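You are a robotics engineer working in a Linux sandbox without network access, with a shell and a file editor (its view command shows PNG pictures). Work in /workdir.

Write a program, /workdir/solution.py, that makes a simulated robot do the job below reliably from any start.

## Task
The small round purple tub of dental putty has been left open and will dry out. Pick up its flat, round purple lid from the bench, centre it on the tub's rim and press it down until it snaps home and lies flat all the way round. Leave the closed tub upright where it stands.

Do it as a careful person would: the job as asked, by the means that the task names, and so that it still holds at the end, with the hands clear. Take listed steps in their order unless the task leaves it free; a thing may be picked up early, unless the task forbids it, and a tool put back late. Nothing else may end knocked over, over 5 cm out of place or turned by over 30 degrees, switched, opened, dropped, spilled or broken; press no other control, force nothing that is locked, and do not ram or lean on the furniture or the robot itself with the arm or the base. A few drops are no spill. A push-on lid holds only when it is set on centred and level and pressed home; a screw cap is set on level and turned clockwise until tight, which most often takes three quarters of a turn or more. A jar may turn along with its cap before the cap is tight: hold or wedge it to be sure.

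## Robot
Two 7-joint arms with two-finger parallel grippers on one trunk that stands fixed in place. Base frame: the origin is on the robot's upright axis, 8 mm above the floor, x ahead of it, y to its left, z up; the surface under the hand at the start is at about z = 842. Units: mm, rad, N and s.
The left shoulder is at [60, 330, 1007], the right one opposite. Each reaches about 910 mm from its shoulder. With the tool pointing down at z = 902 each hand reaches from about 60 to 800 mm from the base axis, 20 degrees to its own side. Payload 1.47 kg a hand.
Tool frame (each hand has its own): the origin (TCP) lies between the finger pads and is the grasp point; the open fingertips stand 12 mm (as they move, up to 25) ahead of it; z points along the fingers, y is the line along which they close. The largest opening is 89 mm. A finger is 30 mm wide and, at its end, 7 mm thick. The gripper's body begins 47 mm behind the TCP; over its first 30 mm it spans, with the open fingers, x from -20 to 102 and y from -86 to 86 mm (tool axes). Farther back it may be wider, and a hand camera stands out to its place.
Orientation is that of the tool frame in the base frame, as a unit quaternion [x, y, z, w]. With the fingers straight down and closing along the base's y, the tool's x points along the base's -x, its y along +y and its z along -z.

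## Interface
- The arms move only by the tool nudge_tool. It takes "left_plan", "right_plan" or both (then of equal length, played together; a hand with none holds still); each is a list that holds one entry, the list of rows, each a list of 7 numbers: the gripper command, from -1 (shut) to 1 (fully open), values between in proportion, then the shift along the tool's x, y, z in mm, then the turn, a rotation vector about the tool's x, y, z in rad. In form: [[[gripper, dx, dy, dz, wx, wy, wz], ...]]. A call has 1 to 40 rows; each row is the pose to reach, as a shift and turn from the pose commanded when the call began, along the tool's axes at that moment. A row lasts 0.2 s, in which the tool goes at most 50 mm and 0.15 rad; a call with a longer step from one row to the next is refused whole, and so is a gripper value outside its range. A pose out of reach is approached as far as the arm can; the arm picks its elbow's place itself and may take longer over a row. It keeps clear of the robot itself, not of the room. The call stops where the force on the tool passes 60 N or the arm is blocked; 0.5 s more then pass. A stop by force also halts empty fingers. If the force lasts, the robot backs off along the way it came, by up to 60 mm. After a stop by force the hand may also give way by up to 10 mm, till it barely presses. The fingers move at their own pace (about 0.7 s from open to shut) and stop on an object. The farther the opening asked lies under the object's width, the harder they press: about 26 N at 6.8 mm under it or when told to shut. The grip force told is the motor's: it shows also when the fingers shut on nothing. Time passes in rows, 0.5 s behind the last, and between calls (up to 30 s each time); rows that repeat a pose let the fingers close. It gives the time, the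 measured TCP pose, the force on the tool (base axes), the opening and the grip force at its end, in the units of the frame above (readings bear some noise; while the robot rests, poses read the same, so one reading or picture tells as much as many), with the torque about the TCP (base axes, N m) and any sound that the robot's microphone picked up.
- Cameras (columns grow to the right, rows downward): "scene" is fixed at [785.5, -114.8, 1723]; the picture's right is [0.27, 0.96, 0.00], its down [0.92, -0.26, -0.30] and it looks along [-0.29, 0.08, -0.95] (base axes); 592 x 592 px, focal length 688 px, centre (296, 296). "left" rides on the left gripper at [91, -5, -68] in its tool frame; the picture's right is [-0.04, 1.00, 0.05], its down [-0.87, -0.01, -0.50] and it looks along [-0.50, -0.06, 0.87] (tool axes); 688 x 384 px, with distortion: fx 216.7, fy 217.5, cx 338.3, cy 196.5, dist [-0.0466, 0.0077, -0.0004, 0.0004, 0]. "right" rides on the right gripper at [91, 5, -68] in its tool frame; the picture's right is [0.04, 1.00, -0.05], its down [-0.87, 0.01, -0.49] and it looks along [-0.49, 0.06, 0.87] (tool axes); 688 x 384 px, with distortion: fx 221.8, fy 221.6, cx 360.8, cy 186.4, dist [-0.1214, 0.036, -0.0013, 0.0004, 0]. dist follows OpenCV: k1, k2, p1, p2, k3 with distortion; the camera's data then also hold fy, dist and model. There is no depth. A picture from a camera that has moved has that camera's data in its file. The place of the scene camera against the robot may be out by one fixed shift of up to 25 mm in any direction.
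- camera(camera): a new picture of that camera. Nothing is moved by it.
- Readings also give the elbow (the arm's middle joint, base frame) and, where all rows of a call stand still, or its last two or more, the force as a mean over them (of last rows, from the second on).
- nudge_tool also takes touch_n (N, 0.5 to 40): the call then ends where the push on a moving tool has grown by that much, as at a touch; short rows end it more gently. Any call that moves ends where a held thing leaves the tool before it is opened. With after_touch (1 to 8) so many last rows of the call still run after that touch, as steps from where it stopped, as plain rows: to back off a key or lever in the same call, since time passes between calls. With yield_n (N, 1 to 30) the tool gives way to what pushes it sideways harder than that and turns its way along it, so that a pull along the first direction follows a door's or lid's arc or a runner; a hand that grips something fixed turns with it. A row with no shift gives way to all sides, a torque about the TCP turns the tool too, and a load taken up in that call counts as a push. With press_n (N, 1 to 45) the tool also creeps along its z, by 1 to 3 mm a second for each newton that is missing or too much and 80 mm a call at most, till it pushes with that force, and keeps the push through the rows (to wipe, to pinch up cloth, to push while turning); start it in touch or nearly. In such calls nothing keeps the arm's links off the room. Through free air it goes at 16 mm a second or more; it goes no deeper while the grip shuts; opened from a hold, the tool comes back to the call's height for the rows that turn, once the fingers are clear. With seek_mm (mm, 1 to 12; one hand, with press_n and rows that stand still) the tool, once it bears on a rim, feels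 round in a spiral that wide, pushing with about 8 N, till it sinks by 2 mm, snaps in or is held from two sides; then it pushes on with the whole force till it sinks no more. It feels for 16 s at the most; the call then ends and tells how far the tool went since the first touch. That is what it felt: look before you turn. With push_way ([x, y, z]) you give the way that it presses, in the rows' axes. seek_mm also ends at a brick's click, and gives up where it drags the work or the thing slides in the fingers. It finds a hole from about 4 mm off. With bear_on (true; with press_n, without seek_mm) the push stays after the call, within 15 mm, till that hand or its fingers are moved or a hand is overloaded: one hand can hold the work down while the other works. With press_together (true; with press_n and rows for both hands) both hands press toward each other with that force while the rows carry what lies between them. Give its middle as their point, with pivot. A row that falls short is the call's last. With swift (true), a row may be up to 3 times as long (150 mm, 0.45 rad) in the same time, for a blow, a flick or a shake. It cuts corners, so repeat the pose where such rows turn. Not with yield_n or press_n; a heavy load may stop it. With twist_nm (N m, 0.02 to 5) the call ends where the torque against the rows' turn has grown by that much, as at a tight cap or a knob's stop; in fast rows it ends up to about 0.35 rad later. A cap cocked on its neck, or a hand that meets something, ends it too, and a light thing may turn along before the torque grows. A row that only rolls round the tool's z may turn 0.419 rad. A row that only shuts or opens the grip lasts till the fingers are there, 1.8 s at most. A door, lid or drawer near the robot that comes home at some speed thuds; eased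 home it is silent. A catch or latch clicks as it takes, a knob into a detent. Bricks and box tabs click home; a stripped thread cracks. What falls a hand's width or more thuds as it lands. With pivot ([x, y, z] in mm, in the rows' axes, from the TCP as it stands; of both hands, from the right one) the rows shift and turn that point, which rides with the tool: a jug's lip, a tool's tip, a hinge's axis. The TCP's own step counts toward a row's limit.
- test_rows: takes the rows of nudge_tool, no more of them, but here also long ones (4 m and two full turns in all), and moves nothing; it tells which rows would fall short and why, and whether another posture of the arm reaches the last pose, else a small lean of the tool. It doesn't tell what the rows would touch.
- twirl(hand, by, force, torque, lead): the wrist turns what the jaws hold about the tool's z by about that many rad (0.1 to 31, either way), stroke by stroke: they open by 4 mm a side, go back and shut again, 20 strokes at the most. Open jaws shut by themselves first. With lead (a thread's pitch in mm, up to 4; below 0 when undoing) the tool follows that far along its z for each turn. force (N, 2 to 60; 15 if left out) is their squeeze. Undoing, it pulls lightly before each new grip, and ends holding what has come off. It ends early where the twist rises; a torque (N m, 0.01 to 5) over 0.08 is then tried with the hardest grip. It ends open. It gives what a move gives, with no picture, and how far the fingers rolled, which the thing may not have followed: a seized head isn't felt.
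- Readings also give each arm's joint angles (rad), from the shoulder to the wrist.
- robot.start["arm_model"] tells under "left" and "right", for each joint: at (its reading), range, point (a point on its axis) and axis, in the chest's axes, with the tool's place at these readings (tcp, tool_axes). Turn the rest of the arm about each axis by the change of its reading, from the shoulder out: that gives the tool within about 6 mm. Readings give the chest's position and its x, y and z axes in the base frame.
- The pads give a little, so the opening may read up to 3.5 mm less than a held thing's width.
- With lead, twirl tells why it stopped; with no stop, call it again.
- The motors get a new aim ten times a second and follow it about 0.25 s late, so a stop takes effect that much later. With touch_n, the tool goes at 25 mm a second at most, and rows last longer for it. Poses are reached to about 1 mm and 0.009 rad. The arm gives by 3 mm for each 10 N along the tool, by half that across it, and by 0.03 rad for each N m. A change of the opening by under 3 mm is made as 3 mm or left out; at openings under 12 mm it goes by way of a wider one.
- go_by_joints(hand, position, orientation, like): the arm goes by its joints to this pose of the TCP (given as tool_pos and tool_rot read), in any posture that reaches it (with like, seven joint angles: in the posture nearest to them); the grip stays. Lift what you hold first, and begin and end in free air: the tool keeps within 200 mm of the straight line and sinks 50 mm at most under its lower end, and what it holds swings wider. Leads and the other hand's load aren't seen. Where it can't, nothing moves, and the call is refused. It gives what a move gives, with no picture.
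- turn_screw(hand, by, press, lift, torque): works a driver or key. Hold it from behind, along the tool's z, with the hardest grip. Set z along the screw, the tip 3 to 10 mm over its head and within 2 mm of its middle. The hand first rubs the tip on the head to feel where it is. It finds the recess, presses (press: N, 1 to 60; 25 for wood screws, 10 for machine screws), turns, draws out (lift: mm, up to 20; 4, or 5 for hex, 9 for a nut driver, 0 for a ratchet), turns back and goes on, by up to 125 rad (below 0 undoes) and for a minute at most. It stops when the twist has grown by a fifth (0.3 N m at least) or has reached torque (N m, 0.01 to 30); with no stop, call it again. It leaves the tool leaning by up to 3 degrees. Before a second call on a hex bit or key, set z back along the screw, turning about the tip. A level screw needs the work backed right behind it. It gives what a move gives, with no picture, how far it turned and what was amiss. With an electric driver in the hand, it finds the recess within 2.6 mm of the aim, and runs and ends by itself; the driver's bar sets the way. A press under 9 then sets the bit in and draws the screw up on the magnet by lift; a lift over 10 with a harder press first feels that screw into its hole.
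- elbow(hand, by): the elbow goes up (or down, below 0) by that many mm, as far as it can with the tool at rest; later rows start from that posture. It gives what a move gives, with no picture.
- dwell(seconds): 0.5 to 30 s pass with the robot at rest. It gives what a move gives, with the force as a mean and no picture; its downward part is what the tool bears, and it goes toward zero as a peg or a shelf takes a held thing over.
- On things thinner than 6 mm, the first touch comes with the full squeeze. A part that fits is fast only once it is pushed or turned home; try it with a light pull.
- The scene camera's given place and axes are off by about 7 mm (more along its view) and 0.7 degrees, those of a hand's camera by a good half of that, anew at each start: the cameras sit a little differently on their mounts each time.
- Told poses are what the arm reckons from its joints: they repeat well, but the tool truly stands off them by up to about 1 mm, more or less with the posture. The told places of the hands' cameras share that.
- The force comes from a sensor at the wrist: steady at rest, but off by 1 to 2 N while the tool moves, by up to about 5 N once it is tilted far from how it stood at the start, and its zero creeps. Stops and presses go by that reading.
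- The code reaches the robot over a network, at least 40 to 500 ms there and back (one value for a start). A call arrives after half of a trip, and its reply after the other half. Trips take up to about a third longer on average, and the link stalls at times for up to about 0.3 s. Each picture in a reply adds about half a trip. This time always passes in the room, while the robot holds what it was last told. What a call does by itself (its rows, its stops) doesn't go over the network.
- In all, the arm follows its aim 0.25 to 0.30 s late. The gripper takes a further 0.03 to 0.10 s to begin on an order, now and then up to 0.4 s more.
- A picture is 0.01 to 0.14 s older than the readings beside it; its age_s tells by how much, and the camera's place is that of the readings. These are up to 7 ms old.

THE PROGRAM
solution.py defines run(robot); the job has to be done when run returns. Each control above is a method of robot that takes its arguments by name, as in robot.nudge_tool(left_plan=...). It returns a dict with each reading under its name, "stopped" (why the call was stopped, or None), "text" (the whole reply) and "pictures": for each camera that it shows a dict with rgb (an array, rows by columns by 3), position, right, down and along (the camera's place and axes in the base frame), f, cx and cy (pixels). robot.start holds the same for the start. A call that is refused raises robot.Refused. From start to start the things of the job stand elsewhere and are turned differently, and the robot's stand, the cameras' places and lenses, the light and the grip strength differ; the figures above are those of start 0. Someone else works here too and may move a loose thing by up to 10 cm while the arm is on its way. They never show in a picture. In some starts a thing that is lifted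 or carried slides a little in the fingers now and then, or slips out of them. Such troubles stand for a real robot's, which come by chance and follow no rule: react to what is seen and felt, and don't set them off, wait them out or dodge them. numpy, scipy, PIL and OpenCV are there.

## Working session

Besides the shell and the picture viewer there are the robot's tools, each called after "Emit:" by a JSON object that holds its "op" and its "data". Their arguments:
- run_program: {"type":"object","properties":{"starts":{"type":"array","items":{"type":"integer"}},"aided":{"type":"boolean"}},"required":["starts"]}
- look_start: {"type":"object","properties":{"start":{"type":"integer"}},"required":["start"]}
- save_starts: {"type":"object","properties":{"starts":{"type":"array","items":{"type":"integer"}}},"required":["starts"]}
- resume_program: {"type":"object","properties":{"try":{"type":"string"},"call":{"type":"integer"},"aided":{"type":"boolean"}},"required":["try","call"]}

Start 0 reads:
clock: 0.0
left_tool_pos: [373.3, 118.7, 1121.5]
left_tool_rot: [0.0, 1.0, 0.001, 0.001]
left_wrist_force: [0.0, 0.0, 0.0]
left_torque: [0.0, 0.0, 0.0]
left_opening: 88.8
left_grasp_force: 0.1
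left_joint angles: [0.901, -0.333, -0.244, 1.923, -0.08, 1.543, -2.47]
left_elbow: [40.1, 375.0, 1300.9]
right_tool_pos: [342.8, -188.8, 1148.0]
right_tool_rot: [0.0, 1.0, 0.001, 0.0]
right_wrist_force: [0.0, 0.0, 0.0]
right_torque: [0.0, 0.0, 0.0]
right_opening: 88.8
right_grasp_force: 0.1
right_joint angles: [1.178, -0.59, -0.459, 1.979, -0.25, 1.698, -2.388]
right_elbow: [33.9, -453.0, 1277.0]
chest position: [-0.1, 0.0, 1007.0]
chest axes: [[1.0, -0.0002, 0.0], [0.0002, 1.0, 0.0], [0.0, 0.0, 1.0]]
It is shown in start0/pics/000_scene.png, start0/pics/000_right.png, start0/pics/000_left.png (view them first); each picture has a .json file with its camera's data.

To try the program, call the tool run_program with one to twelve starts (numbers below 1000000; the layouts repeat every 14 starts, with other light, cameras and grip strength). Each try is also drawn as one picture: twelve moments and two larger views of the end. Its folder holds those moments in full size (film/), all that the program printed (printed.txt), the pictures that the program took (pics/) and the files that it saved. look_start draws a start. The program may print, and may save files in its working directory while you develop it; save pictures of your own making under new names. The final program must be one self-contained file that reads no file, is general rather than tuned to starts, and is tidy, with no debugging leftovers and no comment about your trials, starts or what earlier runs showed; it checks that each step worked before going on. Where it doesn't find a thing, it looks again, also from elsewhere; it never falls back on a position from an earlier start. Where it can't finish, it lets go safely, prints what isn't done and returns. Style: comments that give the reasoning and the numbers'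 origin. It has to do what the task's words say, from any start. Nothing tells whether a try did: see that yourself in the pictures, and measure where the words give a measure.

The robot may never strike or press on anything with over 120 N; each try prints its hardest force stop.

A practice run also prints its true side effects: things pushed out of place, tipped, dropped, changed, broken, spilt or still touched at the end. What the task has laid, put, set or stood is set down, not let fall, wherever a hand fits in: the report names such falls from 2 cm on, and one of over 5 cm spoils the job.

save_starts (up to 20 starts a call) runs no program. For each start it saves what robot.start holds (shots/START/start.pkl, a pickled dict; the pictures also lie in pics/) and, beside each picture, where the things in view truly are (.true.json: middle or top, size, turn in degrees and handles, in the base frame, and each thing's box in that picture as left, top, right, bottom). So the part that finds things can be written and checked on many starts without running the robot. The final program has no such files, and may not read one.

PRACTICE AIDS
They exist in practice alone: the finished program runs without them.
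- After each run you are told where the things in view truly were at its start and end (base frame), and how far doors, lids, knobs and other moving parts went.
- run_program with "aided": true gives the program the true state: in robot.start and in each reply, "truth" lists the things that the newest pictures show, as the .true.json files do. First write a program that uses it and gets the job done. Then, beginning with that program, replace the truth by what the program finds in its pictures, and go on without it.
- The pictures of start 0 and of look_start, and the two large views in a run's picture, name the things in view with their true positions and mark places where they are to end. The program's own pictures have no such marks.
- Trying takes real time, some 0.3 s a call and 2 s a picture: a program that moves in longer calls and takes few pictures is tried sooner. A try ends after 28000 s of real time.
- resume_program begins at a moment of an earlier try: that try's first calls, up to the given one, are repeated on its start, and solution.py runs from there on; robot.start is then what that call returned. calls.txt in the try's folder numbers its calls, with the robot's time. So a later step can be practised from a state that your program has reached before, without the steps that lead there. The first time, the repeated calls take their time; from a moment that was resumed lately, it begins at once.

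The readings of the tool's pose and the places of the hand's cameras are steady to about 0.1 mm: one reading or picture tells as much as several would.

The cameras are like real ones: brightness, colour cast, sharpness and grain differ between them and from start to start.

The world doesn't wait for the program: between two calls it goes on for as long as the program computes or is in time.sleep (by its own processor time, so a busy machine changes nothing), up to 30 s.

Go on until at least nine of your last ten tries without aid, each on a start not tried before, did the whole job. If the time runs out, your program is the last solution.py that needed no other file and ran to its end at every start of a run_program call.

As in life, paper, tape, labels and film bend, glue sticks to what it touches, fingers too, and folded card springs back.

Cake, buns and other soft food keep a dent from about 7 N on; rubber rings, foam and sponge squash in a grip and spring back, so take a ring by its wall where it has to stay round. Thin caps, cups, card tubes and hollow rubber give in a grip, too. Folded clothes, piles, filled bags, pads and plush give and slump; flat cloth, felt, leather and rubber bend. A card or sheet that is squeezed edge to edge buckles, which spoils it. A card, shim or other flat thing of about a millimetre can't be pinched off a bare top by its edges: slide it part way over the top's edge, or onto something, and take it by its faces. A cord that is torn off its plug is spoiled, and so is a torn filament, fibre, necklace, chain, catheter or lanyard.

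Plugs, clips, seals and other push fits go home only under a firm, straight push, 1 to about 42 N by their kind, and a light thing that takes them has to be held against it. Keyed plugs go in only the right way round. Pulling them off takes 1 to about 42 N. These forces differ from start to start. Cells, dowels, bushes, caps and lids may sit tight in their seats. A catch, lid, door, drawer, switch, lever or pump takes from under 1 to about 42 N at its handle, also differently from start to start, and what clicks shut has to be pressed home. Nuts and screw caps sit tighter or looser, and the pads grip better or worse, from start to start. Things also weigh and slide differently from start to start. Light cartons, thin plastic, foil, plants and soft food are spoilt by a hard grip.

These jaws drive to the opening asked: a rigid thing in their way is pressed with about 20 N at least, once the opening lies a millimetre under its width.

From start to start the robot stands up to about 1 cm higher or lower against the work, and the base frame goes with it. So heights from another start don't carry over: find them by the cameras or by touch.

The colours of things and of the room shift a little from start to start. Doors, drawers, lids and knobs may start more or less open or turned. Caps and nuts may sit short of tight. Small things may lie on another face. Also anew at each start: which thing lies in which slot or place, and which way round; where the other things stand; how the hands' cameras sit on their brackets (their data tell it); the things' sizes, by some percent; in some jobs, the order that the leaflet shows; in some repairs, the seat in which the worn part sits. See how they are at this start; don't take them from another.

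```bash
cd /workdir; ls -laR . | head -50; for f in start0/pics/*.json; do echo $f; cat $f; echo; done; nproc; python3 -c "import cv2, scipy, numpy; print(cv2.__version__, scipy.__version__, numpy.__version__)"
```

```text
.:
total 16
drwxr-xr-x  4 agent agent 4096 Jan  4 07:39 .
drwxr-xr-x 22 root  root  4096 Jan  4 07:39 ..
drwxr-xr-x  2 agent agent 4096 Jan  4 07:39 pics
drwxr-xr-x  3 agent agent 4096 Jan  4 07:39 start0

./pics:
total 8
drwxr-xr-x 2 agent agent 4096 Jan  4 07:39 .
drwxr-xr-x 4 agent agent 4096 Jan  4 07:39 ..

./start0:
total 12
drwxr-xr-x 3 agent agent 4096 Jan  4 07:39 .
drwxr-xr-x 4 agent agent 4096 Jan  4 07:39 ..
drwxr-xr-x 2 agent agent 4096 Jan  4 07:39 pics

./start0/pics:
total 1124
drwxr-xr-x 2 agent agent   4096 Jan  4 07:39 .
drwxr-xr-x 3 agent agent   4096 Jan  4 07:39 ..
-rw-r--r-- 1 agent agent    276 Jan  1  1970 000_left.json
-rw-r--r-- 1 agent agent 367151 Jan  1  1970 000_left.png
-rw-r--r-- 1 agent agent    273 Jan  1  1970 000_right.json
-rw-r--r-- 1 agent agent 359249 Jan  1  1970 000_right.png
-rw-r--r-- 1 agent agent    194 Jan  1  1970 000_scene.json
-rw-r--r-- 1 agent agent 398327 Jan  1  1970 000_scene.png
start0/pics/000_left.json
{"position": [282.4, 113.0, 1188.8], "right": [0.0354, 0.9984, -0.045], "down": [0.8657, -0.0082, 0.5005], "along": [0.4993, -0.0566, -0.8646], "f": 216.7, "cx": 338.3, "cy": 196.5, "fy": 217.5, "dist": [-0.0466, 0.0077, -0.0004, 0.0004, 0], "model": "radial", "age_s": 0.049}
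start0/pics/000_right.json
{"position": [252.8, -184.2, 1214.7], "right": [-0.0405, 0.9978, 0.0512], "down": [0.8711, 0.0101, 0.491], "along": [0.4895, 0.0644, -0.8696], "f": 221.8, "cx": 360.8, "cy": 186.4, "fy": 221.6, "dist": [-0.1214, 0.036, -0.0013, 0.0004, 0], "model": "radial", "age_s": 0.03}
start0/pics/000_scene.json
{"position": [785.5, -114.8, 1723.0], "right": [0.2731, 0.962, 0.0], "down": [0.9162, -0.2601, -0.3048], "along": [-0.2932, 0.0832, -0.9524], "f": 687.7, "cx": 296.0, "cy": 296.0, "age_s": 0.05}
2
4.12.0 1.16.1 2.3.5
```

View /workdir/start0/pics/000_scene.png

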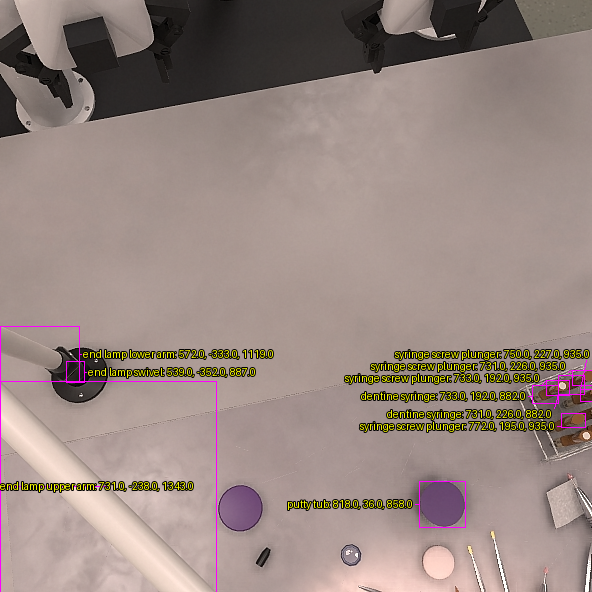

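View /workdir/start0/pics/000_right.png

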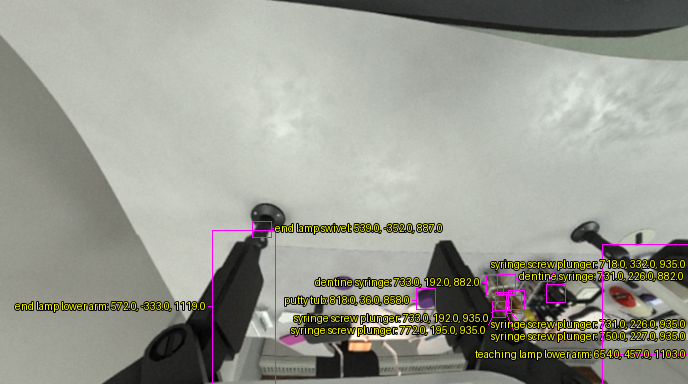

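View /workdir/start0/pics/000_left.png

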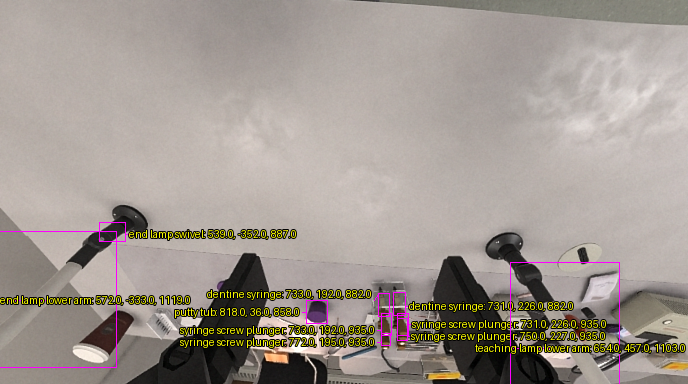

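Emit:
{"op": "save_starts", "data": {"starts": [0,1,2,3,4,5,6,7,8,9,10,11,12,13]}}

```text
shots/0: start.pkl, pics/000_scene.true.json, pics/000_right.true.json, pics/000_left.true.json
shots/1: start.pkl, pics/000_scene.true.json, pics/000_right.true.json, pics/000_left.true.json
shots/2: start.pkl, pics/000_scene.true.json, pics/000_right.true.json, pics/000_left.true.json
shots/3: start.pkl, pics/000_scene.true.json, pics/000_right.true.json, pics/000_left.true.json
shots/4: start.pkl, pics/000_scene.true.json, pics/000_right.true.json, pics/000_left.true.json
shots/5: start.pkl, pics/000_scene.true.json, pics/000_right.true.json, pics/000_left.true.json
shots/6: start.pkl, pics/000_scene.true.json, pics/000_right.true.json, pics/000_left.true.json
shots/7: start.pkl, pics/000_scene.true.json, pics/000_right.true.json, pics/000_left.true.json
shots/8: start.pkl, pics/000_scene.true.json, pics/000_right.true.json, pics/000_left.true.json
shots/9: start.pkl, pics/000_scene.true.json, pics/000_right.true.json, pics/000_left.true.json
shots/10: start.pkl, pics/000_scene.true.json, pics/000_right.true.json, pics/000_left.true.json
shots/11: start.pkl, pics/000_scene.true.json, pics/000_right.true.json, pics/000_left.true.json
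shots/12: start.pkl, pics/000_scene.true.json, pics/000_right.true.json, pics/000_left.true.json
shots/13: start.pkl, pics/000_scene.true.json, pics/000_right.true.json, pics/000_left.true.json
```

```bash
cd /workdir; ls shots/0/pics; cat shots/0/pics/000_scene.true.json; echo; python3 -c "
import pickle
d=pickle.load(open('shots/0/start.pkl','rb'))
for k,v in d.items():
    if k=='pictures':
        for c,p in v.items(): print(c,{a:(b if a!='rgb' else b.shape) for a,b in p.items()})
    else: print(k,v)
"
python3 - <<'E'
import json,pickle,numpy as np
from PIL import Image
ims=[]
for s in range(14):
    d=pickle.load(open(f'/workdir/shots/{s}/start.pkl','rb'))
    ims.append(d['pictures']['scene']['rgb'])
    print(s,d['pictures']['scene']['position'],ims[-1].shape,d['pictures']['scene']['f'],d['left_tool_pos'],d['right_tool_pos'])
    seen=set()
    for c in ['scene','left','right']:
        t=json.load(open(f'/workdir/shots/{s}/pics/000_{c}.true.json'))
        for o in (t if isinstance(t,list) else t.get('things',t)):
            if 'putty' in str(o) or 'lid' in str(o): print('   ',c,o)
E
```

```text
000_left.json
000_left.png
000_left.true.json
000_right.json
000_right.png
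000_right.true.json
000_scene.json
000_scene.png
000_scene.true.json
{"time_s": 0.0, "things": [{"name": "putty tub", "centre": [818.0, 36.0, 858.0], "size": [52.0, 52.0, 32.0], "yaw": -164.0, "tilt": 0, "foot_top_z": [842.0, 874.0], "box": [419, 481, 465, 527]}, {"name": "end lamp lower arm", "centre": [572.0, -333.0, 1119.0], "moves": "turns", "axis": [0.51, -0.86, 0.0], "pivot": [539.0, -352.0, 917.0], "now": 0.0, "shut_open": [-30.0, 30.0], "box": [0, 326, 79, 381]}, {"name": "end lamp swivel", "centre": [539.0, -352.0, 887.0], "moves": "turns", "axis": [0.0, 0.0, 1.0], "pivot": [539.0, -352.0, 842.0], "now": 0.0, "shut_open": [-70.0, 70.0], "box": [66, 361, 84, 382]}, {"name": "syringe screw plunger", "centre": [733.0, 192.0, 935.0], "handles": [[733.0, 192.0, 943.0]], "moves": "turns", "axis": [0.0, 0.0, -1.0], "pivot": [733.0, 192.0, 953.0], "now": 0.0, "shut_open": [0.0, 360.0], "box": [546, 380, 569, 395]}, {"name": "syringe screw plunger", "centre": [731.0, 226.0, 935.0], "handles": [[731.0, 226.0, 943.0]], "moves": "turns", "axis": [0.0, 0.0, -1.0], "pivot": [731.0, 226.0, 953.0], "now": 0.0, "shut_open": [0.0, 360.0], "box": [572, 370, 592, 385]}, {"name": "syringe screw plunger", "centre": [750.0, 227.0, 935.0], "handles": [[750.0, 227.0, 943.0]], "moves": "turns", "axis": [0.0, 0.0, -1.0], "pivot": [750.0, 227.0, 953.0], "now": 0.0, "shut_open": [0.0, 360.0], "box": [580, 389, 592, 401]}, {"name": "dentine syringe", "centre": [733.0, 192.0, 882.0], "size": [23.0, 12.0, 58.0], "yaw": 101.0, "tilt": 180, "foot_top_z": [853.0, 911.0], "box": [532, 385, 558, 403]}, {"name": "end lamp upper arm", "centre": [731.0, -238.0, 1343.0], "moves": "turns", "axis": [0.51, -0.86, 0.0], "pivot": [612.0, -309.0, 1372.0], "now": 0.0, "shut_open": [-35.0, 35.0], "box": [0, 381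, 216, 592]}, {"name": "dentine syringe", "centre": [731.0, 226.0, 882.0], "size": [23.0, 12.0, 58.0], "yaw": 97.0, "tilt": 180, "foot_top_z": [853.0, 911.0], "box": [558, 375, 584, 394]}, {"name": "teaching lamp lower arm", "centre": [654.0, 457.0, 1103.0], "moves": "turns", "axis": [0.32, -0.95, 0.0], "pivot": [600.0, 439.0, 917.0], "now": 0.0, "shut_open": [-30.0, 30.0]}, {"name": "syringe screw plunger", "centre": [718.0, 332.0, 935.0], "handles": [[718.0, 332.0, 943.0]], "moves": "turns", "axis": [0.0, 0.0, -1.0], "pivot": [718.0, 332.0, 953.0], "now": -0.0, "shut_open": [0.0, 360.0]}, {"name": "syringe screw plunger", "centre": [772.0, 195.0, 935.0], "handles": [[772.0, 195.0, 943.0]], "moves": "turns", "axis": [0.0, 0.0, -1.0], "pivot": [772.0, 195.0, 953.0], "now": 0.0, "shut_open": [0.0, 360.0], "box": [561, 413, 585, 427]}]}
stopped None
text clock: 0.0
left_tool_pos: [373.3, 118.7, 1121.5]
left_tool_rot: [0.0, 1.0, 0.001, 0.001]
left_wrist_force: [0.0, 0.0, 0.0]
left_torque: [0.0, 0.0, 0.0]
left_opening: 88.8
left_grasp_force: 0.1
left_joint angles: [0.901, -0.333, -0.244, 1.923, -0.08, 1.543, -2.47]
left_elbow: [40.1, 375.0, 1300.9]
right_tool_pos: [342.8, -188.8, 1148.0]
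right_tool_rot: [0.0, 1.0, 0.001, 0.0]
right_wrist_force: [0.0, 0.0, 0.0]
right_torque: [0.0, 0.0, 0.0]
right_opening: 88.8
right_grasp_force: 0.1
right_joint angles: [1.178, -0.59, -0.459, 1.979, -0.25, 1.698, -2.388]
right_elbow: [33.9, -453.0, 1277.0]
chest position: [-0.1, 0.0, 1007.0]
chest axes: [[1.0, -0.0002, 0.0], [0.0002, 1.0, 0.0], [0.0, 0.0, 1.0]]
clock 0.0
left_tool_pos [373.3, 118.7, 1121.5]
left_tool_rot [0.0, 1.0, 0.001, 0.001]
left_wrist_force [0.0, 0.0, 0.0]
left_torque [0.0, 0.0, 0.0]
left_opening 88.8
left_grasp_force 0.1
left_joint angles [0.901, -0.333, -0.244, 1.923, -0.08, 1.543, -2.47]
left_elbow [40.1, 375.0, 1300.9]
right_tool_pos [342.8, -188.8, 1148.0]
right_tool_rot [0.0, 1.0, 0.001, 0.0]
right_wrist_force [0.0, 0.0, 0.0]
right_torque [0.0, 0.0, 0.0]
right_opening 88.8
right_grasp_force 0.1
right_joint angles [1.178, -0.59, -0.459, 1.979, -0.25, 1.698, -2.388]
right_elbow [33.9, -453.0, 1277.0]
chest position [-0.1, 0.0, 1007.0]
chest axes [[1.0, -0.0002, 0.0], [0.0002, 1.0, 0.0], [0.0, 0.0, 1.0]]
scene {'position': array([ 785.5, -114.8, 1723. ]), 'right': array([0.2731, 0.962 , 0.    ]), 'down': array([ 0.9162, -0.2601, -0.3048]), 'along': array([-0.2932,  0.0832, -0.9524]), 'f': 687.7, 'cx': 296.0, 'cy': 296.0, 'age_s': 0.05, 'rgb': (592, 592, 3)}
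right {'position': array([ 252.8, -184.2, 1214.7]), 'right': array([-0.0405,  0.9978,  0.0512]), 'down': array([0.8711, 0.0101, 0.491 ]), 'along': array([ 0.4895,  0.0644, -0.8696]), 'f': 221.8, 'cx': 360.8, 'cy': 186.4, 'fy': 221.6, 'dist': array([-0.1214,  0.036 , -0.0013,  0.0004,  0.    ]), 'model': 'radial', 'age_s': 0.03, 'rgb': (384, 688, 3)}
left {'position': array([ 282.4,  113. , 1188.8]), 'right': array([ 0.0354,  0.9984, -0.045 ]), 'down': array([ 0.8657, -0.0082,  0.5005]), 'along': array([ 0.4993, -0.0566, -0.8646]), 'f': 216.7, 'cx': 338.3, 'cy': 196.5, 'fy': 217.5, 'dist': array([-0.0466,  0.0077, -0.0004,  0.0004,  0.    ]), 'model': 'radial', 'age_s': 0.049, 'rgb': (384, 688, 3)}
arm_model {'left': {'at': [0.90042, -0.33423, -0.24382, 1.923, -0.08098, 1.54374, -2.46894], 'range': [[-3.05433, 3.05433], [-2.02458, 2.05949], [-3.05433, 3.05433], [-0.05236, 3.15905], [-3.05433, 3.05433], [-1.65806, 3.10669], [-3.05433, 3.05433]], 'point': [[60.0, 330.0, 0.0], [60.0, 330.0, 0.0], [0.3, 405.3, 276.8], [40.1, 375.5, 293.5], [313.6, 165.9, 361.4], [313.6, 165.9, 361.4], [373.2, 118.7, 264.4]], 'axis': [[0.0, 0.0, -1.0], [0.7836, 0.6213, 0.0], [0.2038, -0.257, -0.9447], [0.6187, 0.7816, -0.0792], [-0.7825, 0.6221, 0.0272], [0.6224, 0.7827, 0.0018], [-0.001, -0.0015, 1.0]], 'slides': [False, False, False, False, False, False, False], 'tcp': [373.3, 118.9, 114.6], 'tool_axes': [[-1.0, -0.0009, -0.001], [-0.0009, 1.0, 0.0015], [0.001, 0.0015, -1.0]]}, 'right': {'at': [1.17792, -0.58992, -0.45972, 1.97955, -0.25045, 1.69803, -2.38674], 'range': [[-3.05433, 3.05433], [-2.02458, 2.05949], [-3.05433, 3.05433], [-0.05236, 3.15905], [-3.05433, 3.05433], [-1.65806, 3.10669], [-3.05433, 3.05433]], 'point': [[60.0, -330.0, 0.0], [60.0, -330.0, 0.0], [-2.4, -480.6, 243.5], [34.1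, -453.4, 269.7], [287.8, -241.2, 387.7], [287.8, -241.2, 387.7], [343.0, -189.0, 290.7]], 'axis': [[0.0, 0.0, 1.0], [-0.9238, 0.3829, 0.0], [-0.213, -0.5139, 0.831], [-0.6868, 0.6837, 0.2468], [0.7224, 0.6797, 0.1272], [-0.6854, 0.7282, 0.0011], [-0.0006, 0.0009, -1.0]], 'slides': [False, False, False, False, False, False, False], 'tcp': [343.0, -188.8, 140.9], 'tool_axes': [[-1.0, -0.0003, 0.0006], [-0.0003, 1.0, 0.0009], [-0.0006, 0.0009, -1.0]]}}
0 [ 785.5 -114.8 1723. ] (592, 592, 3) 687.7 [373.3, 118.7, 1121.5] [342.8, -188.8, 1148.0]
    scene {'name': 'putty tub', 'centre': [818.0, 36.0, 858.0], 'size': [52.0, 52.0, 32.0], 'yaw': -164.0, 'tilt': 0, 'foot_top_z': [842.0, 874.0], 'box': [419, 481, 465, 527]}
    left {'name': 'putty tub', 'centre': [818.0, 36.0, 858.0], 'size': [52.0, 52.0, 32.0], 'yaw': -164.0, 'tilt': 0, 'foot_top_z': [842.0, 874.0], 'box': [306, 300, 327, 323]}
    right {'name': 'putty tub', 'centre': [818.0, 36.0, 858.0], 'size': [52.0, 52.0, 32.0], 'yaw': -164.0, 'tilt': 0, 'foot_top_z': [842.0, 874.0], 'box': [416, 288, 435, 309]}
1 [ 755.   131.4 1675.7] (592, 592, 3) 779.4 [424.1, 185.1, 1068.9] [380.1, -95.0, 1151.6]
    scene {'name': 'putty tub', 'centre': [645.0, 144.0, 874.0], 'size': [52.0, 52.0, 32.0], 'yaw': -19.0, 'tilt': 0, 'foot_top_z': [858.0, 890.0], 'box': [329, 478, 383, 534]}
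    left {'name': 'putty tub', 'centre': [645.0, 144.0, 874.0], 'size': [52.0, 52.0, 32.0], 'yaw': -19.0, 'tilt': 0, 'foot_top_z': [858.0, 890.0], 'box': [309, 258, 338, 289]}
    right {'name': 'putty tub', 'centre': [645.0, 144.0, 874.0], 'size': [52.0, 52.0, 32.0], 'yaw': -19.0, 'tilt': 0, 'foot_top_z': [858.0, 890.0], 'box': [462, 235, 495, 264]}
2 [ 798.1 -160.7 1675. ] (592, 592, 3) 716.5 [415.2, 204.3, 1061.2] [359.8, -156.1, 1116.2]
    scene {'name': 'putty tub', 'centre': [719.0, 108.0, 868.0], 'size': [52.0, 52.0, 32.0], 'yaw': 20.0, 'tilt': 0, 'foot_top_z': [852.0, 884.0], 'box': [447, 355, 496, 404]}
    left {'name': 'putty tub', 'centre': [719.0, 108.0, 868.0], 'size': [52.0, 52.0, 32.0], 'yaw': 20.0, 'tilt': 0, 'foot_top_z': [852.0, 884.0], 'box': [271, 263, 298, 290]}
    right {'name': 'putty tub', 'centre': [719.0, 108.0, 868.0], 'size': [52.0, 52.0, 32.0], 'yaw': 20.0, 'tilt': 0, 'foot_top_z': [852.0, 884.0], 'box': [467, 282, 486, 306]}
3 [ 647.6   19.7 1715.5] (592, 592, 3) 720.9 [349.3, 177.0, 1097.3] [354.0, -167.6, 1123.6]
    scene {'name': 'putty tub', 'centre': [744.0, 98.0, 858.0], 'size': [52.0, 52.0, 32.0], 'yaw': 49.0, 'tilt': 0, 'foot_top_z': [842.0, 874.0], 'box': [349, 474, 395, 522]}
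    left {'name': 'putty tub', 'centre': [744.0, 98.0, 858.0], 'size': [52.0, 52.0, 32.0], 'yaw': 49.0, 'tilt': 0, 'foot_top_z': [842.0, 874.0], 'box': [302, 275, 322, 296]}
    right {'name': 'putty tub', 'centre': [744.0, 98.0, 858.0], 'size': [52.0, 52.0, 32.0], 'yaw': 49.0, 'tilt': 0, 'foot_top_z': [842.0, 874.0]}
4 [ 703.2  -30.  1715.8] (592, 592, 3) 690.8 [359.5, 156.8, 1092.2] [401.8, -229.9, 1082.1]
    scene {'name': 'putty tub', 'centre': [658.0, 74.0, 868.0], 'size': [52.0, 52.0, 32.0], 'yaw': -44.0, 'tilt': 0, 'foot_top_z': [852.0, 884.0], 'box': [348, 375, 393, 420]}
    scene {'name': 'putty tub lid', 'centre': [761.0, -107.0, 855.0], 'size': [54.0, 54.0, 6.0], 'yaw': 75.0, 'tilt': 0, 'foot_top_z': [852.0, 858.0], 'box': [207, 486, 253, 534]}
    left {'name': 'putty tub', 'centre': [658.0, 74.0, 868.0], 'size': [52.0, 52.0, 32.0], 'yaw': -44.0, 'tilt': 0, 'foot_top_z': [852.0, 884.0], 'box': [295, 274, 320, 301]}
    left {'name': 'putty tub lid', 'centre': [761.0, -107.0, 855.0], 'size': [54.0, 54.0, 6.0], 'yaw': 75.0, 'tilt': 0, 'foot_top_z': [852.0, 858.0]}
    right {'name': 'putty tub', 'centre': [658.0, 74.0, 868.0], 'size': [52.0, 52.0, 32.0], 'yaw': -44.0, 'tilt': 0, 'foot_top_z': [852.0, 884.0], 'box': [480, 260, 514, 289]}
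    right {'name': 'putty tub lid', 'centre': [761.0, -107.0, 855.0], 'size': [54.0, 54.0, 6.0], 'yaw': 75.0, 'tilt': 0, 'foot_top_z': [852.0, 858.0], 'box': [388, 293, 412, 309]}
5 [7.461e+02 3.000e-01 1.715e+03] (592, 592, 3) 675.9 [363.0, 147.6, 1111.4] [349.5, -176.8, 1140.3]
    scene {'name': 'putty tub', 'centre': [758.0, 98.0, 864.0], 'size': [52.0, 52.0, 32.0], 'yaw': -144.0, 'tilt': 0, 'foot_top_z': [848.0, 880.0], 'box': [333, 483, 378, 531]}
    left {'name': 'putty tub', 'centre': [758.0, 98.0, 864.0], 'size': [52.0, 52.0, 32.0], 'yaw': -144.0, 'tilt': 0, 'foot_top_z': [848.0, 880.0], 'box': [304, 275, 326, 297]}
    right {'name': 'putty tub', 'centre': [758.0, 98.0, 864.0], 'size': [52.0, 52.0, 32.0], 'yaw': -144.0, 'tilt': 0, 'foot_top_z': [848.0, 880.0]}
6 [ 731.    29.6 1874.6] (592, 592, 3) 483.0 [337.0, 619.4, 1147.0] [359.8, -153.9, 1104.8]
    scene {'name': 'putty tub', 'centre': [722.0, 177.0, 870.0], 'size': [52.0, 52.0, 32.0], 'yaw': 4.0, 'tilt': 0, 'foot_top_z': [854.0, 886.0], 'box': [347, 408, 373, 435]}
    left {'name': 'putty tub', 'centre': [722.0, 177.0, 870.0], 'size': [52.0, 52.0, 32.0], 'yaw': 4.0, 'tilt': 0, 'foot_top_z': [854.0, 886.0], 'box': [165, 310, 196, 338]}
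    right {'name': 'putty tub', 'centre': [722.0, 177.0, 870.0], 'size': [52.0, 52.0, 32.0], 'yaw': 4.0, 'tilt': 0, 'foot_top_z': [854.0, 886.0], 'box': [469, 257, 485, 276]}
7 [ 746.8   81.7 1708.7] (592, 592, 3) 718.5 [411.1, 212.2, 1082.6] [366.7, -137.0, 1123.9]
    scene {'name': 'putty tub', 'centre': [753.0, 122.0, 860.0], 'size': [52.0, 52.0, 32.0], 'yaw': -42.0, 'tilt': 0, 'foot_top_z': [844.0, 876.0], 'box': [297, 474, 343, 522]}
    left {'name': 'putty tub', 'centre': [753.0, 122.0, 860.0], 'size': [52.0, 52.0, 32.0], 'yaw': -42.0, 'tilt': 0, 'foot_top_z': [844.0, 876.0], 'box': [323, 285, 345, 309]}
    right {'name': 'putty tub', 'centre': [753.0, 122.0, 860.0], 'size': [52.0, 52.0, 32.0], 'yaw': -42.0, 'tilt': 0, 'foot_top_z': [844.0, 876.0]}
8 [ 781.3   76.2 1722.8] (592, 592, 3) 635.8 [410.4, 213.8, 1083.9] [376.5, -108.0, 1168.8]
    scene {'name': 'putty tub', 'centre': [794.0, 158.0, 868.0], 'size': [52.0, 52.0, 32.0], 'yaw': -71.0, 'tilt': 0, 'foot_top_z': [852.0, 884.0], 'box': [321, 491, 363, 535]}
    left {'name': 'putty tub', 'centre': [794.0, 158.0, 868.0], 'size': [52.0, 52.0, 32.0], 'yaw': -71.0, 'tilt': 0, 'foot_top_z': [852.0, 884.0], 'box': [304, 292, 329, 318]}
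    right {'name': 'putty tub', 'centre': [794.0, 158.0, 868.0], 'size': [52.0, 52.0, 32.0], 'yaw': -71.0, 'tilt': 0, 'foot_top_z': [852.0, 884.0]}
9 [ 840.2  -27.9 1701.5] (592, 592, 3) 745.8 [378.7, 99.9, 1083.4] [365.3, -141.3, 1107.9]
    scene {'name': 'putty tub', 'centre': [762.0, 96.0, 874.0], 'size': [52.0, 52.0, 32.0], 'yaw': -36.0, 'tilt': 0, 'foot_top_z': [858.0, 890.0], 'box': [392, 488, 442, 540]}
    left {'name': 'putty tub', 'centre': [762.0, 96.0, 874.0], 'size': [52.0, 52.0, 32.0], 'yaw': -36.0, 'tilt': 0, 'foot_top_z': [858.0, 890.0], 'box': [336, 277, 360, 301]}
    right {'name': 'putty tub', 'centre': [762.0, 96.0, 874.0], 'size': [52.0, 52.0, 32.0], 'yaw': -36.0, 'tilt': 0, 'foot_top_z': [858.0, 890.0]}
10 [ 822.7   55.6 1676.1] (592, 592, 3) 741.6 [354.5, 166.9, 1159.3] [348.2, -179.2, 1115.8]
    scene {'name': 'putty tub', 'centre': [691.0, 109.0, 858.0], 'size': [52.0, 52.0, 32.0], 'yaw': 29.0, 'tilt': 0, 'foot_top_z': [842.0, 874.0], 'box': [340, 476, 391, 528]}
    left {'name': 'putty tub', 'centre': [691.0, 109.0, 858.0], 'size': [52.0, 52.0, 32.0], 'yaw': 29.0, 'tilt': 0, 'foot_top_z': [842.0, 874.0], 'box': [332, 256, 353, 278]}
    right {'name': 'putty tub', 'centre': [691.0, 109.0, 858.0], 'size': [52.0, 52.0, 32.0], 'yaw': 29.0, 'tilt': 0, 'foot_top_z': [842.0, 874.0]}
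11 [1029.3  217.6 2183.2] (592, 592, 3) 688.6 [450.1, 668.0, 1036.1] [353.3, -169.5, 1147.5]
    scene {'name': 'putty tub', 'centre': [738.0, 100.0, 865.0], 'size': [52.0, 52.0, 32.0], 'yaw': 110.0, 'tilt': 0, 'foot_top_z': [849.0, 881.0], 'box': [214, 388, 241, 417]}
    scene {'name': 'cotton roll box lid', 'centre': [746.0, 537.0, 911.0], 'handles': [[773.0, 539.0, 909.0]], 'moves': 'turns', 'axis': [0.06, -1.0, 0.0], 'pivot': [721.0, 536.0, 907.0], 'now': -0.0, 'shut_open': [0.0, 115.0], 'box': [446, 390, 478, 420]}
    scene {'name': 'wedge box lid', 'centre': [767.0, 609.0, 873.0], 'handles': [[785.0, 604.0, 872.0]], 'moves': 'turns', 'axis': [-0.26, -0.97, 0.0], 'pivot': [751.0, 613.0, 870.0], 'now': -0.0, 'shut_open': [0.0, 115.0], 'box': [474, 407, 516, 433]}
    scene {'name': 'stain pot lid', 'centre': [765.0, 778.0, 865.0], 'size': [19.0, 19.0, 8.0], 'yaw': 91.0, 'tilt': 0, 'foot_top_z': [861.0, 869.0]}
    left {'name': 'putty tub', 'centre': [738.0, 100.0, 865.0], 'size': [52.0, 52.0, 32.0], 'yaw': 110.0, 'tilt': 0, 'foot_top_z': [849.0, 881.0], 'box': [17, 269, 60, 302]}
    left {'name': 'cotton roll box lid', 'centre': [746.0, 537.0, 911.0], 'handles': [[773.0, 539.0, 909.0]], 'moves': 'turns', 'axis': [0.06, -1.0, 0.0], 'pivot': [721.0, 536.0, 907.0], 'now': -0.0, 'shut_open': [0.0, 115.0], 'box': [219, 331, 258, 353]}
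    left {'name': 'wedge box lid', 'centre': [767.0, 609.0, 873.0], 'handles': [[785.0, 604.0, 872.0]], 'moves': 'turns', 'axis': [-0.26, -0.97, 0.0], 'pivot': [751.0, 613.0, 870.0], 'now': -0.0, 'shut_open': [0.0, 115.0], 'box': [266, 320, 311, 340]}
    left {'name': 'stain pot lid', 'centre': [765.0, 778.0, 865.0], 'size': [19.0, 19.0, 8.0], 'yaw': 91.0, 'tilt': 0, 'foot_top_z': [861.0, 869.0], 'box': [377, 325, 389, 335]}
    right {'name': 'putty tub', 'centre': [738.0, 100.0, 865.0], 'size': [52.0, 52.0, 32.0], 'yaw': 110.0, 'tilt': 0, 'foot_top_z': [849.0, 881.0]}
    right {'name': 'cotton roll box lid', 'centre': [746.0, 537.0, 911.0], 'handles': [[773.0, 539.0, 909.0]], 'moves': 'turns', 'axis': [0.06, -1.0, 0.0], 'pivot': [721.0, 536.0, 907.0], 'now': -0.0, 'shut_open': [0.0, 115.0], 'box': [587, 284, 621, 297]}
    right {'name': 'wedge box lid', 'centre': [767.0, 609.0, 873.0], 'handles': [[785.0, 604.0, 872.0]], 'moves': 'turns', 'axis': [-0.26, -0.97, 0.0], 'pivot': [751.0, 613.0, 870.0], 'now': -0.0, 'shut_open': [0.0, 115.0]}
    right {'name': 'stain pot lid', 'centre': [765.0, 778.0, 865.0], 'size': [19.0, 19.0, 8.0], 'yaw': 91.0, 'tilt': 0, 'foot_top_z': [861.0, 869.0]}
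12 [ 952.1   46.8 1886.4] (592, 592, 3) 496.6 [466.2, 648.2, 1140.5] [403.7, -226.9, 1093.2]
    scene {'name': 'putty tub', 'centre': [832.0, 80.0, 872.0], 'size': [52.0, 52.0, 32.0], 'yaw': 10.0, 'tilt': 0, 'foot_top_z': [856.0, 888.0], 'box': [289, 431, 317, 459]}
    scene {'name': 'putty tub lid', 'centre': [759.0, -217.0, 859.0], 'size': [54.0, 54.0, 6.0], 'yaw': 75.0, 'tilt': 0, 'foot_top_z': [856.0, 862.0], 'box': [133, 434, 161, 462]}
    scene {'name': 'cotton roll box lid', 'centre': [796.0, 484.0, 921.0], 'handles': [[825.0, 483.0, 919.0]], 'moves': 'turns', 'axis': [-0.05, -1.0, 0.0], 'pivot': [770.0, 485.0, 917.0], 'now': -0.0, 'shut_open': [0.0, 115.0], 'box': [481, 356, 517, 387]}
    left {'name': 'putty tub', 'centre': [832.0, 80.0, 872.0], 'size': [52.0, 52.0, 32.0], 'yaw': 10.0, 'tilt': 0, 'foot_top_z': [856.0, 888.0], 'box': [136, 264, 163, 285]}
    left {'name': 'putty tub lid', 'centre': [759.0, -217.0, 859.0], 'size': [54.0, 54.0, 6.0], 'yaw': 75.0, 'tilt': 0, 'foot_top_z': [856.0, 862.0], 'box': [2, 246, 41, 265]}
    left {'name': 'cotton roll box lid', 'centre': [796.0, 484.0, 921.0], 'handles': [[825.0, 483.0, 919.0]], 'moves': 'turns', 'axis': [-0.05, -1.0, 0.0], 'pivot': [770.0, 485.0, 917.0], 'now': -0.0, 'shut_open': [0.0, 115.0], 'box': [277, 277, 300, 293]}
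    right {'name': 'putty tub', 'centre': [832.0, 80.0, 872.0], 'size': [52.0, 52.0, 32.0], 'yaw': 10.0, 'tilt': 0, 'foot_top_z': [856.0, 888.0]}
    right {'name': 'putty tub lid', 'centre': [759.0, -217.0, 859.0], 'size': [54.0, 54.0, 6.0], 'yaw': 75.0, 'tilt': 0, 'foot_top_z': [856.0, 862.0], 'box': [311, 294, 334, 309]}
    right {'name': 'cotton roll box lid', 'centre': [796.0, 484.0, 921.0], 'handles': [[825.0, 483.0, 919.0]], 'moves': 'turns', 'axis': [-0.05, -1.0, 0.0], 'pivot': [770.0, 485.0, 917.0], 'now': -0.0, 'shut_open': [0.0, 115.0], 'box': [571, 288, 604, 304]}
13 [ 598.1   -8.6 1723.5] (592, 592, 3) 749.9 [365.7, 139.6, 1101.9] [350.3, -175.8, 1157.5]
    scene {'name': 'putty tub', 'centre': [629.0, 75.0, 874.0], 'size': [52.0, 52.0, 32.0], 'yaw': 60.0, 'tilt': 0, 'foot_top_z': [858.0, 890.0], 'box': [323, 438, 372, 487]}
    left {'name': 'putty tub', 'centre': [629.0, 75.0, 874.0], 'size': [52.0, 52.0, 32.0], 'yaw': 60.0, 'tilt': 0, 'foot_top_z': [858.0, 890.0], 'box': [301, 238, 328, 266]}
    right {'name': 'putty tub', 'centre': [629.0, 75.0, 874.0], 'size': [52.0, 52.0, 32.0], 'yaw': 60.0, 'tilt': 0, 'foot_top_z': [858.0, 890.0], 'box': [465, 248, 495, 278]}
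```

```bash
cd /workdir; mkdir -p dev; python3 - <<'E'
import json,pickle,numpy as np,cv2
from PIL import Image
ims=[]
for s in range(14):
    d=pickle.load(open(f'/workdir/shots/{s}/start.pkl','rb'))
    im=d['pictures']['scene']['rgb'].copy()
    cv2.putText(im,str(s),(10,200),0,1.2,(255,255,0),2)
    ims.append(im)
ims+= [ims[0]*0]*4
for k in range(3):
    a=ims[k*6:k*6+6]
    Image.fromarray(np.vstack([np.hstack(a[:3]),np.hstack(a[3:])]) if k<2 else np.hstack(a[:2])).save(f'dev/m{k}.png')
E
```

```text
(no output)
```

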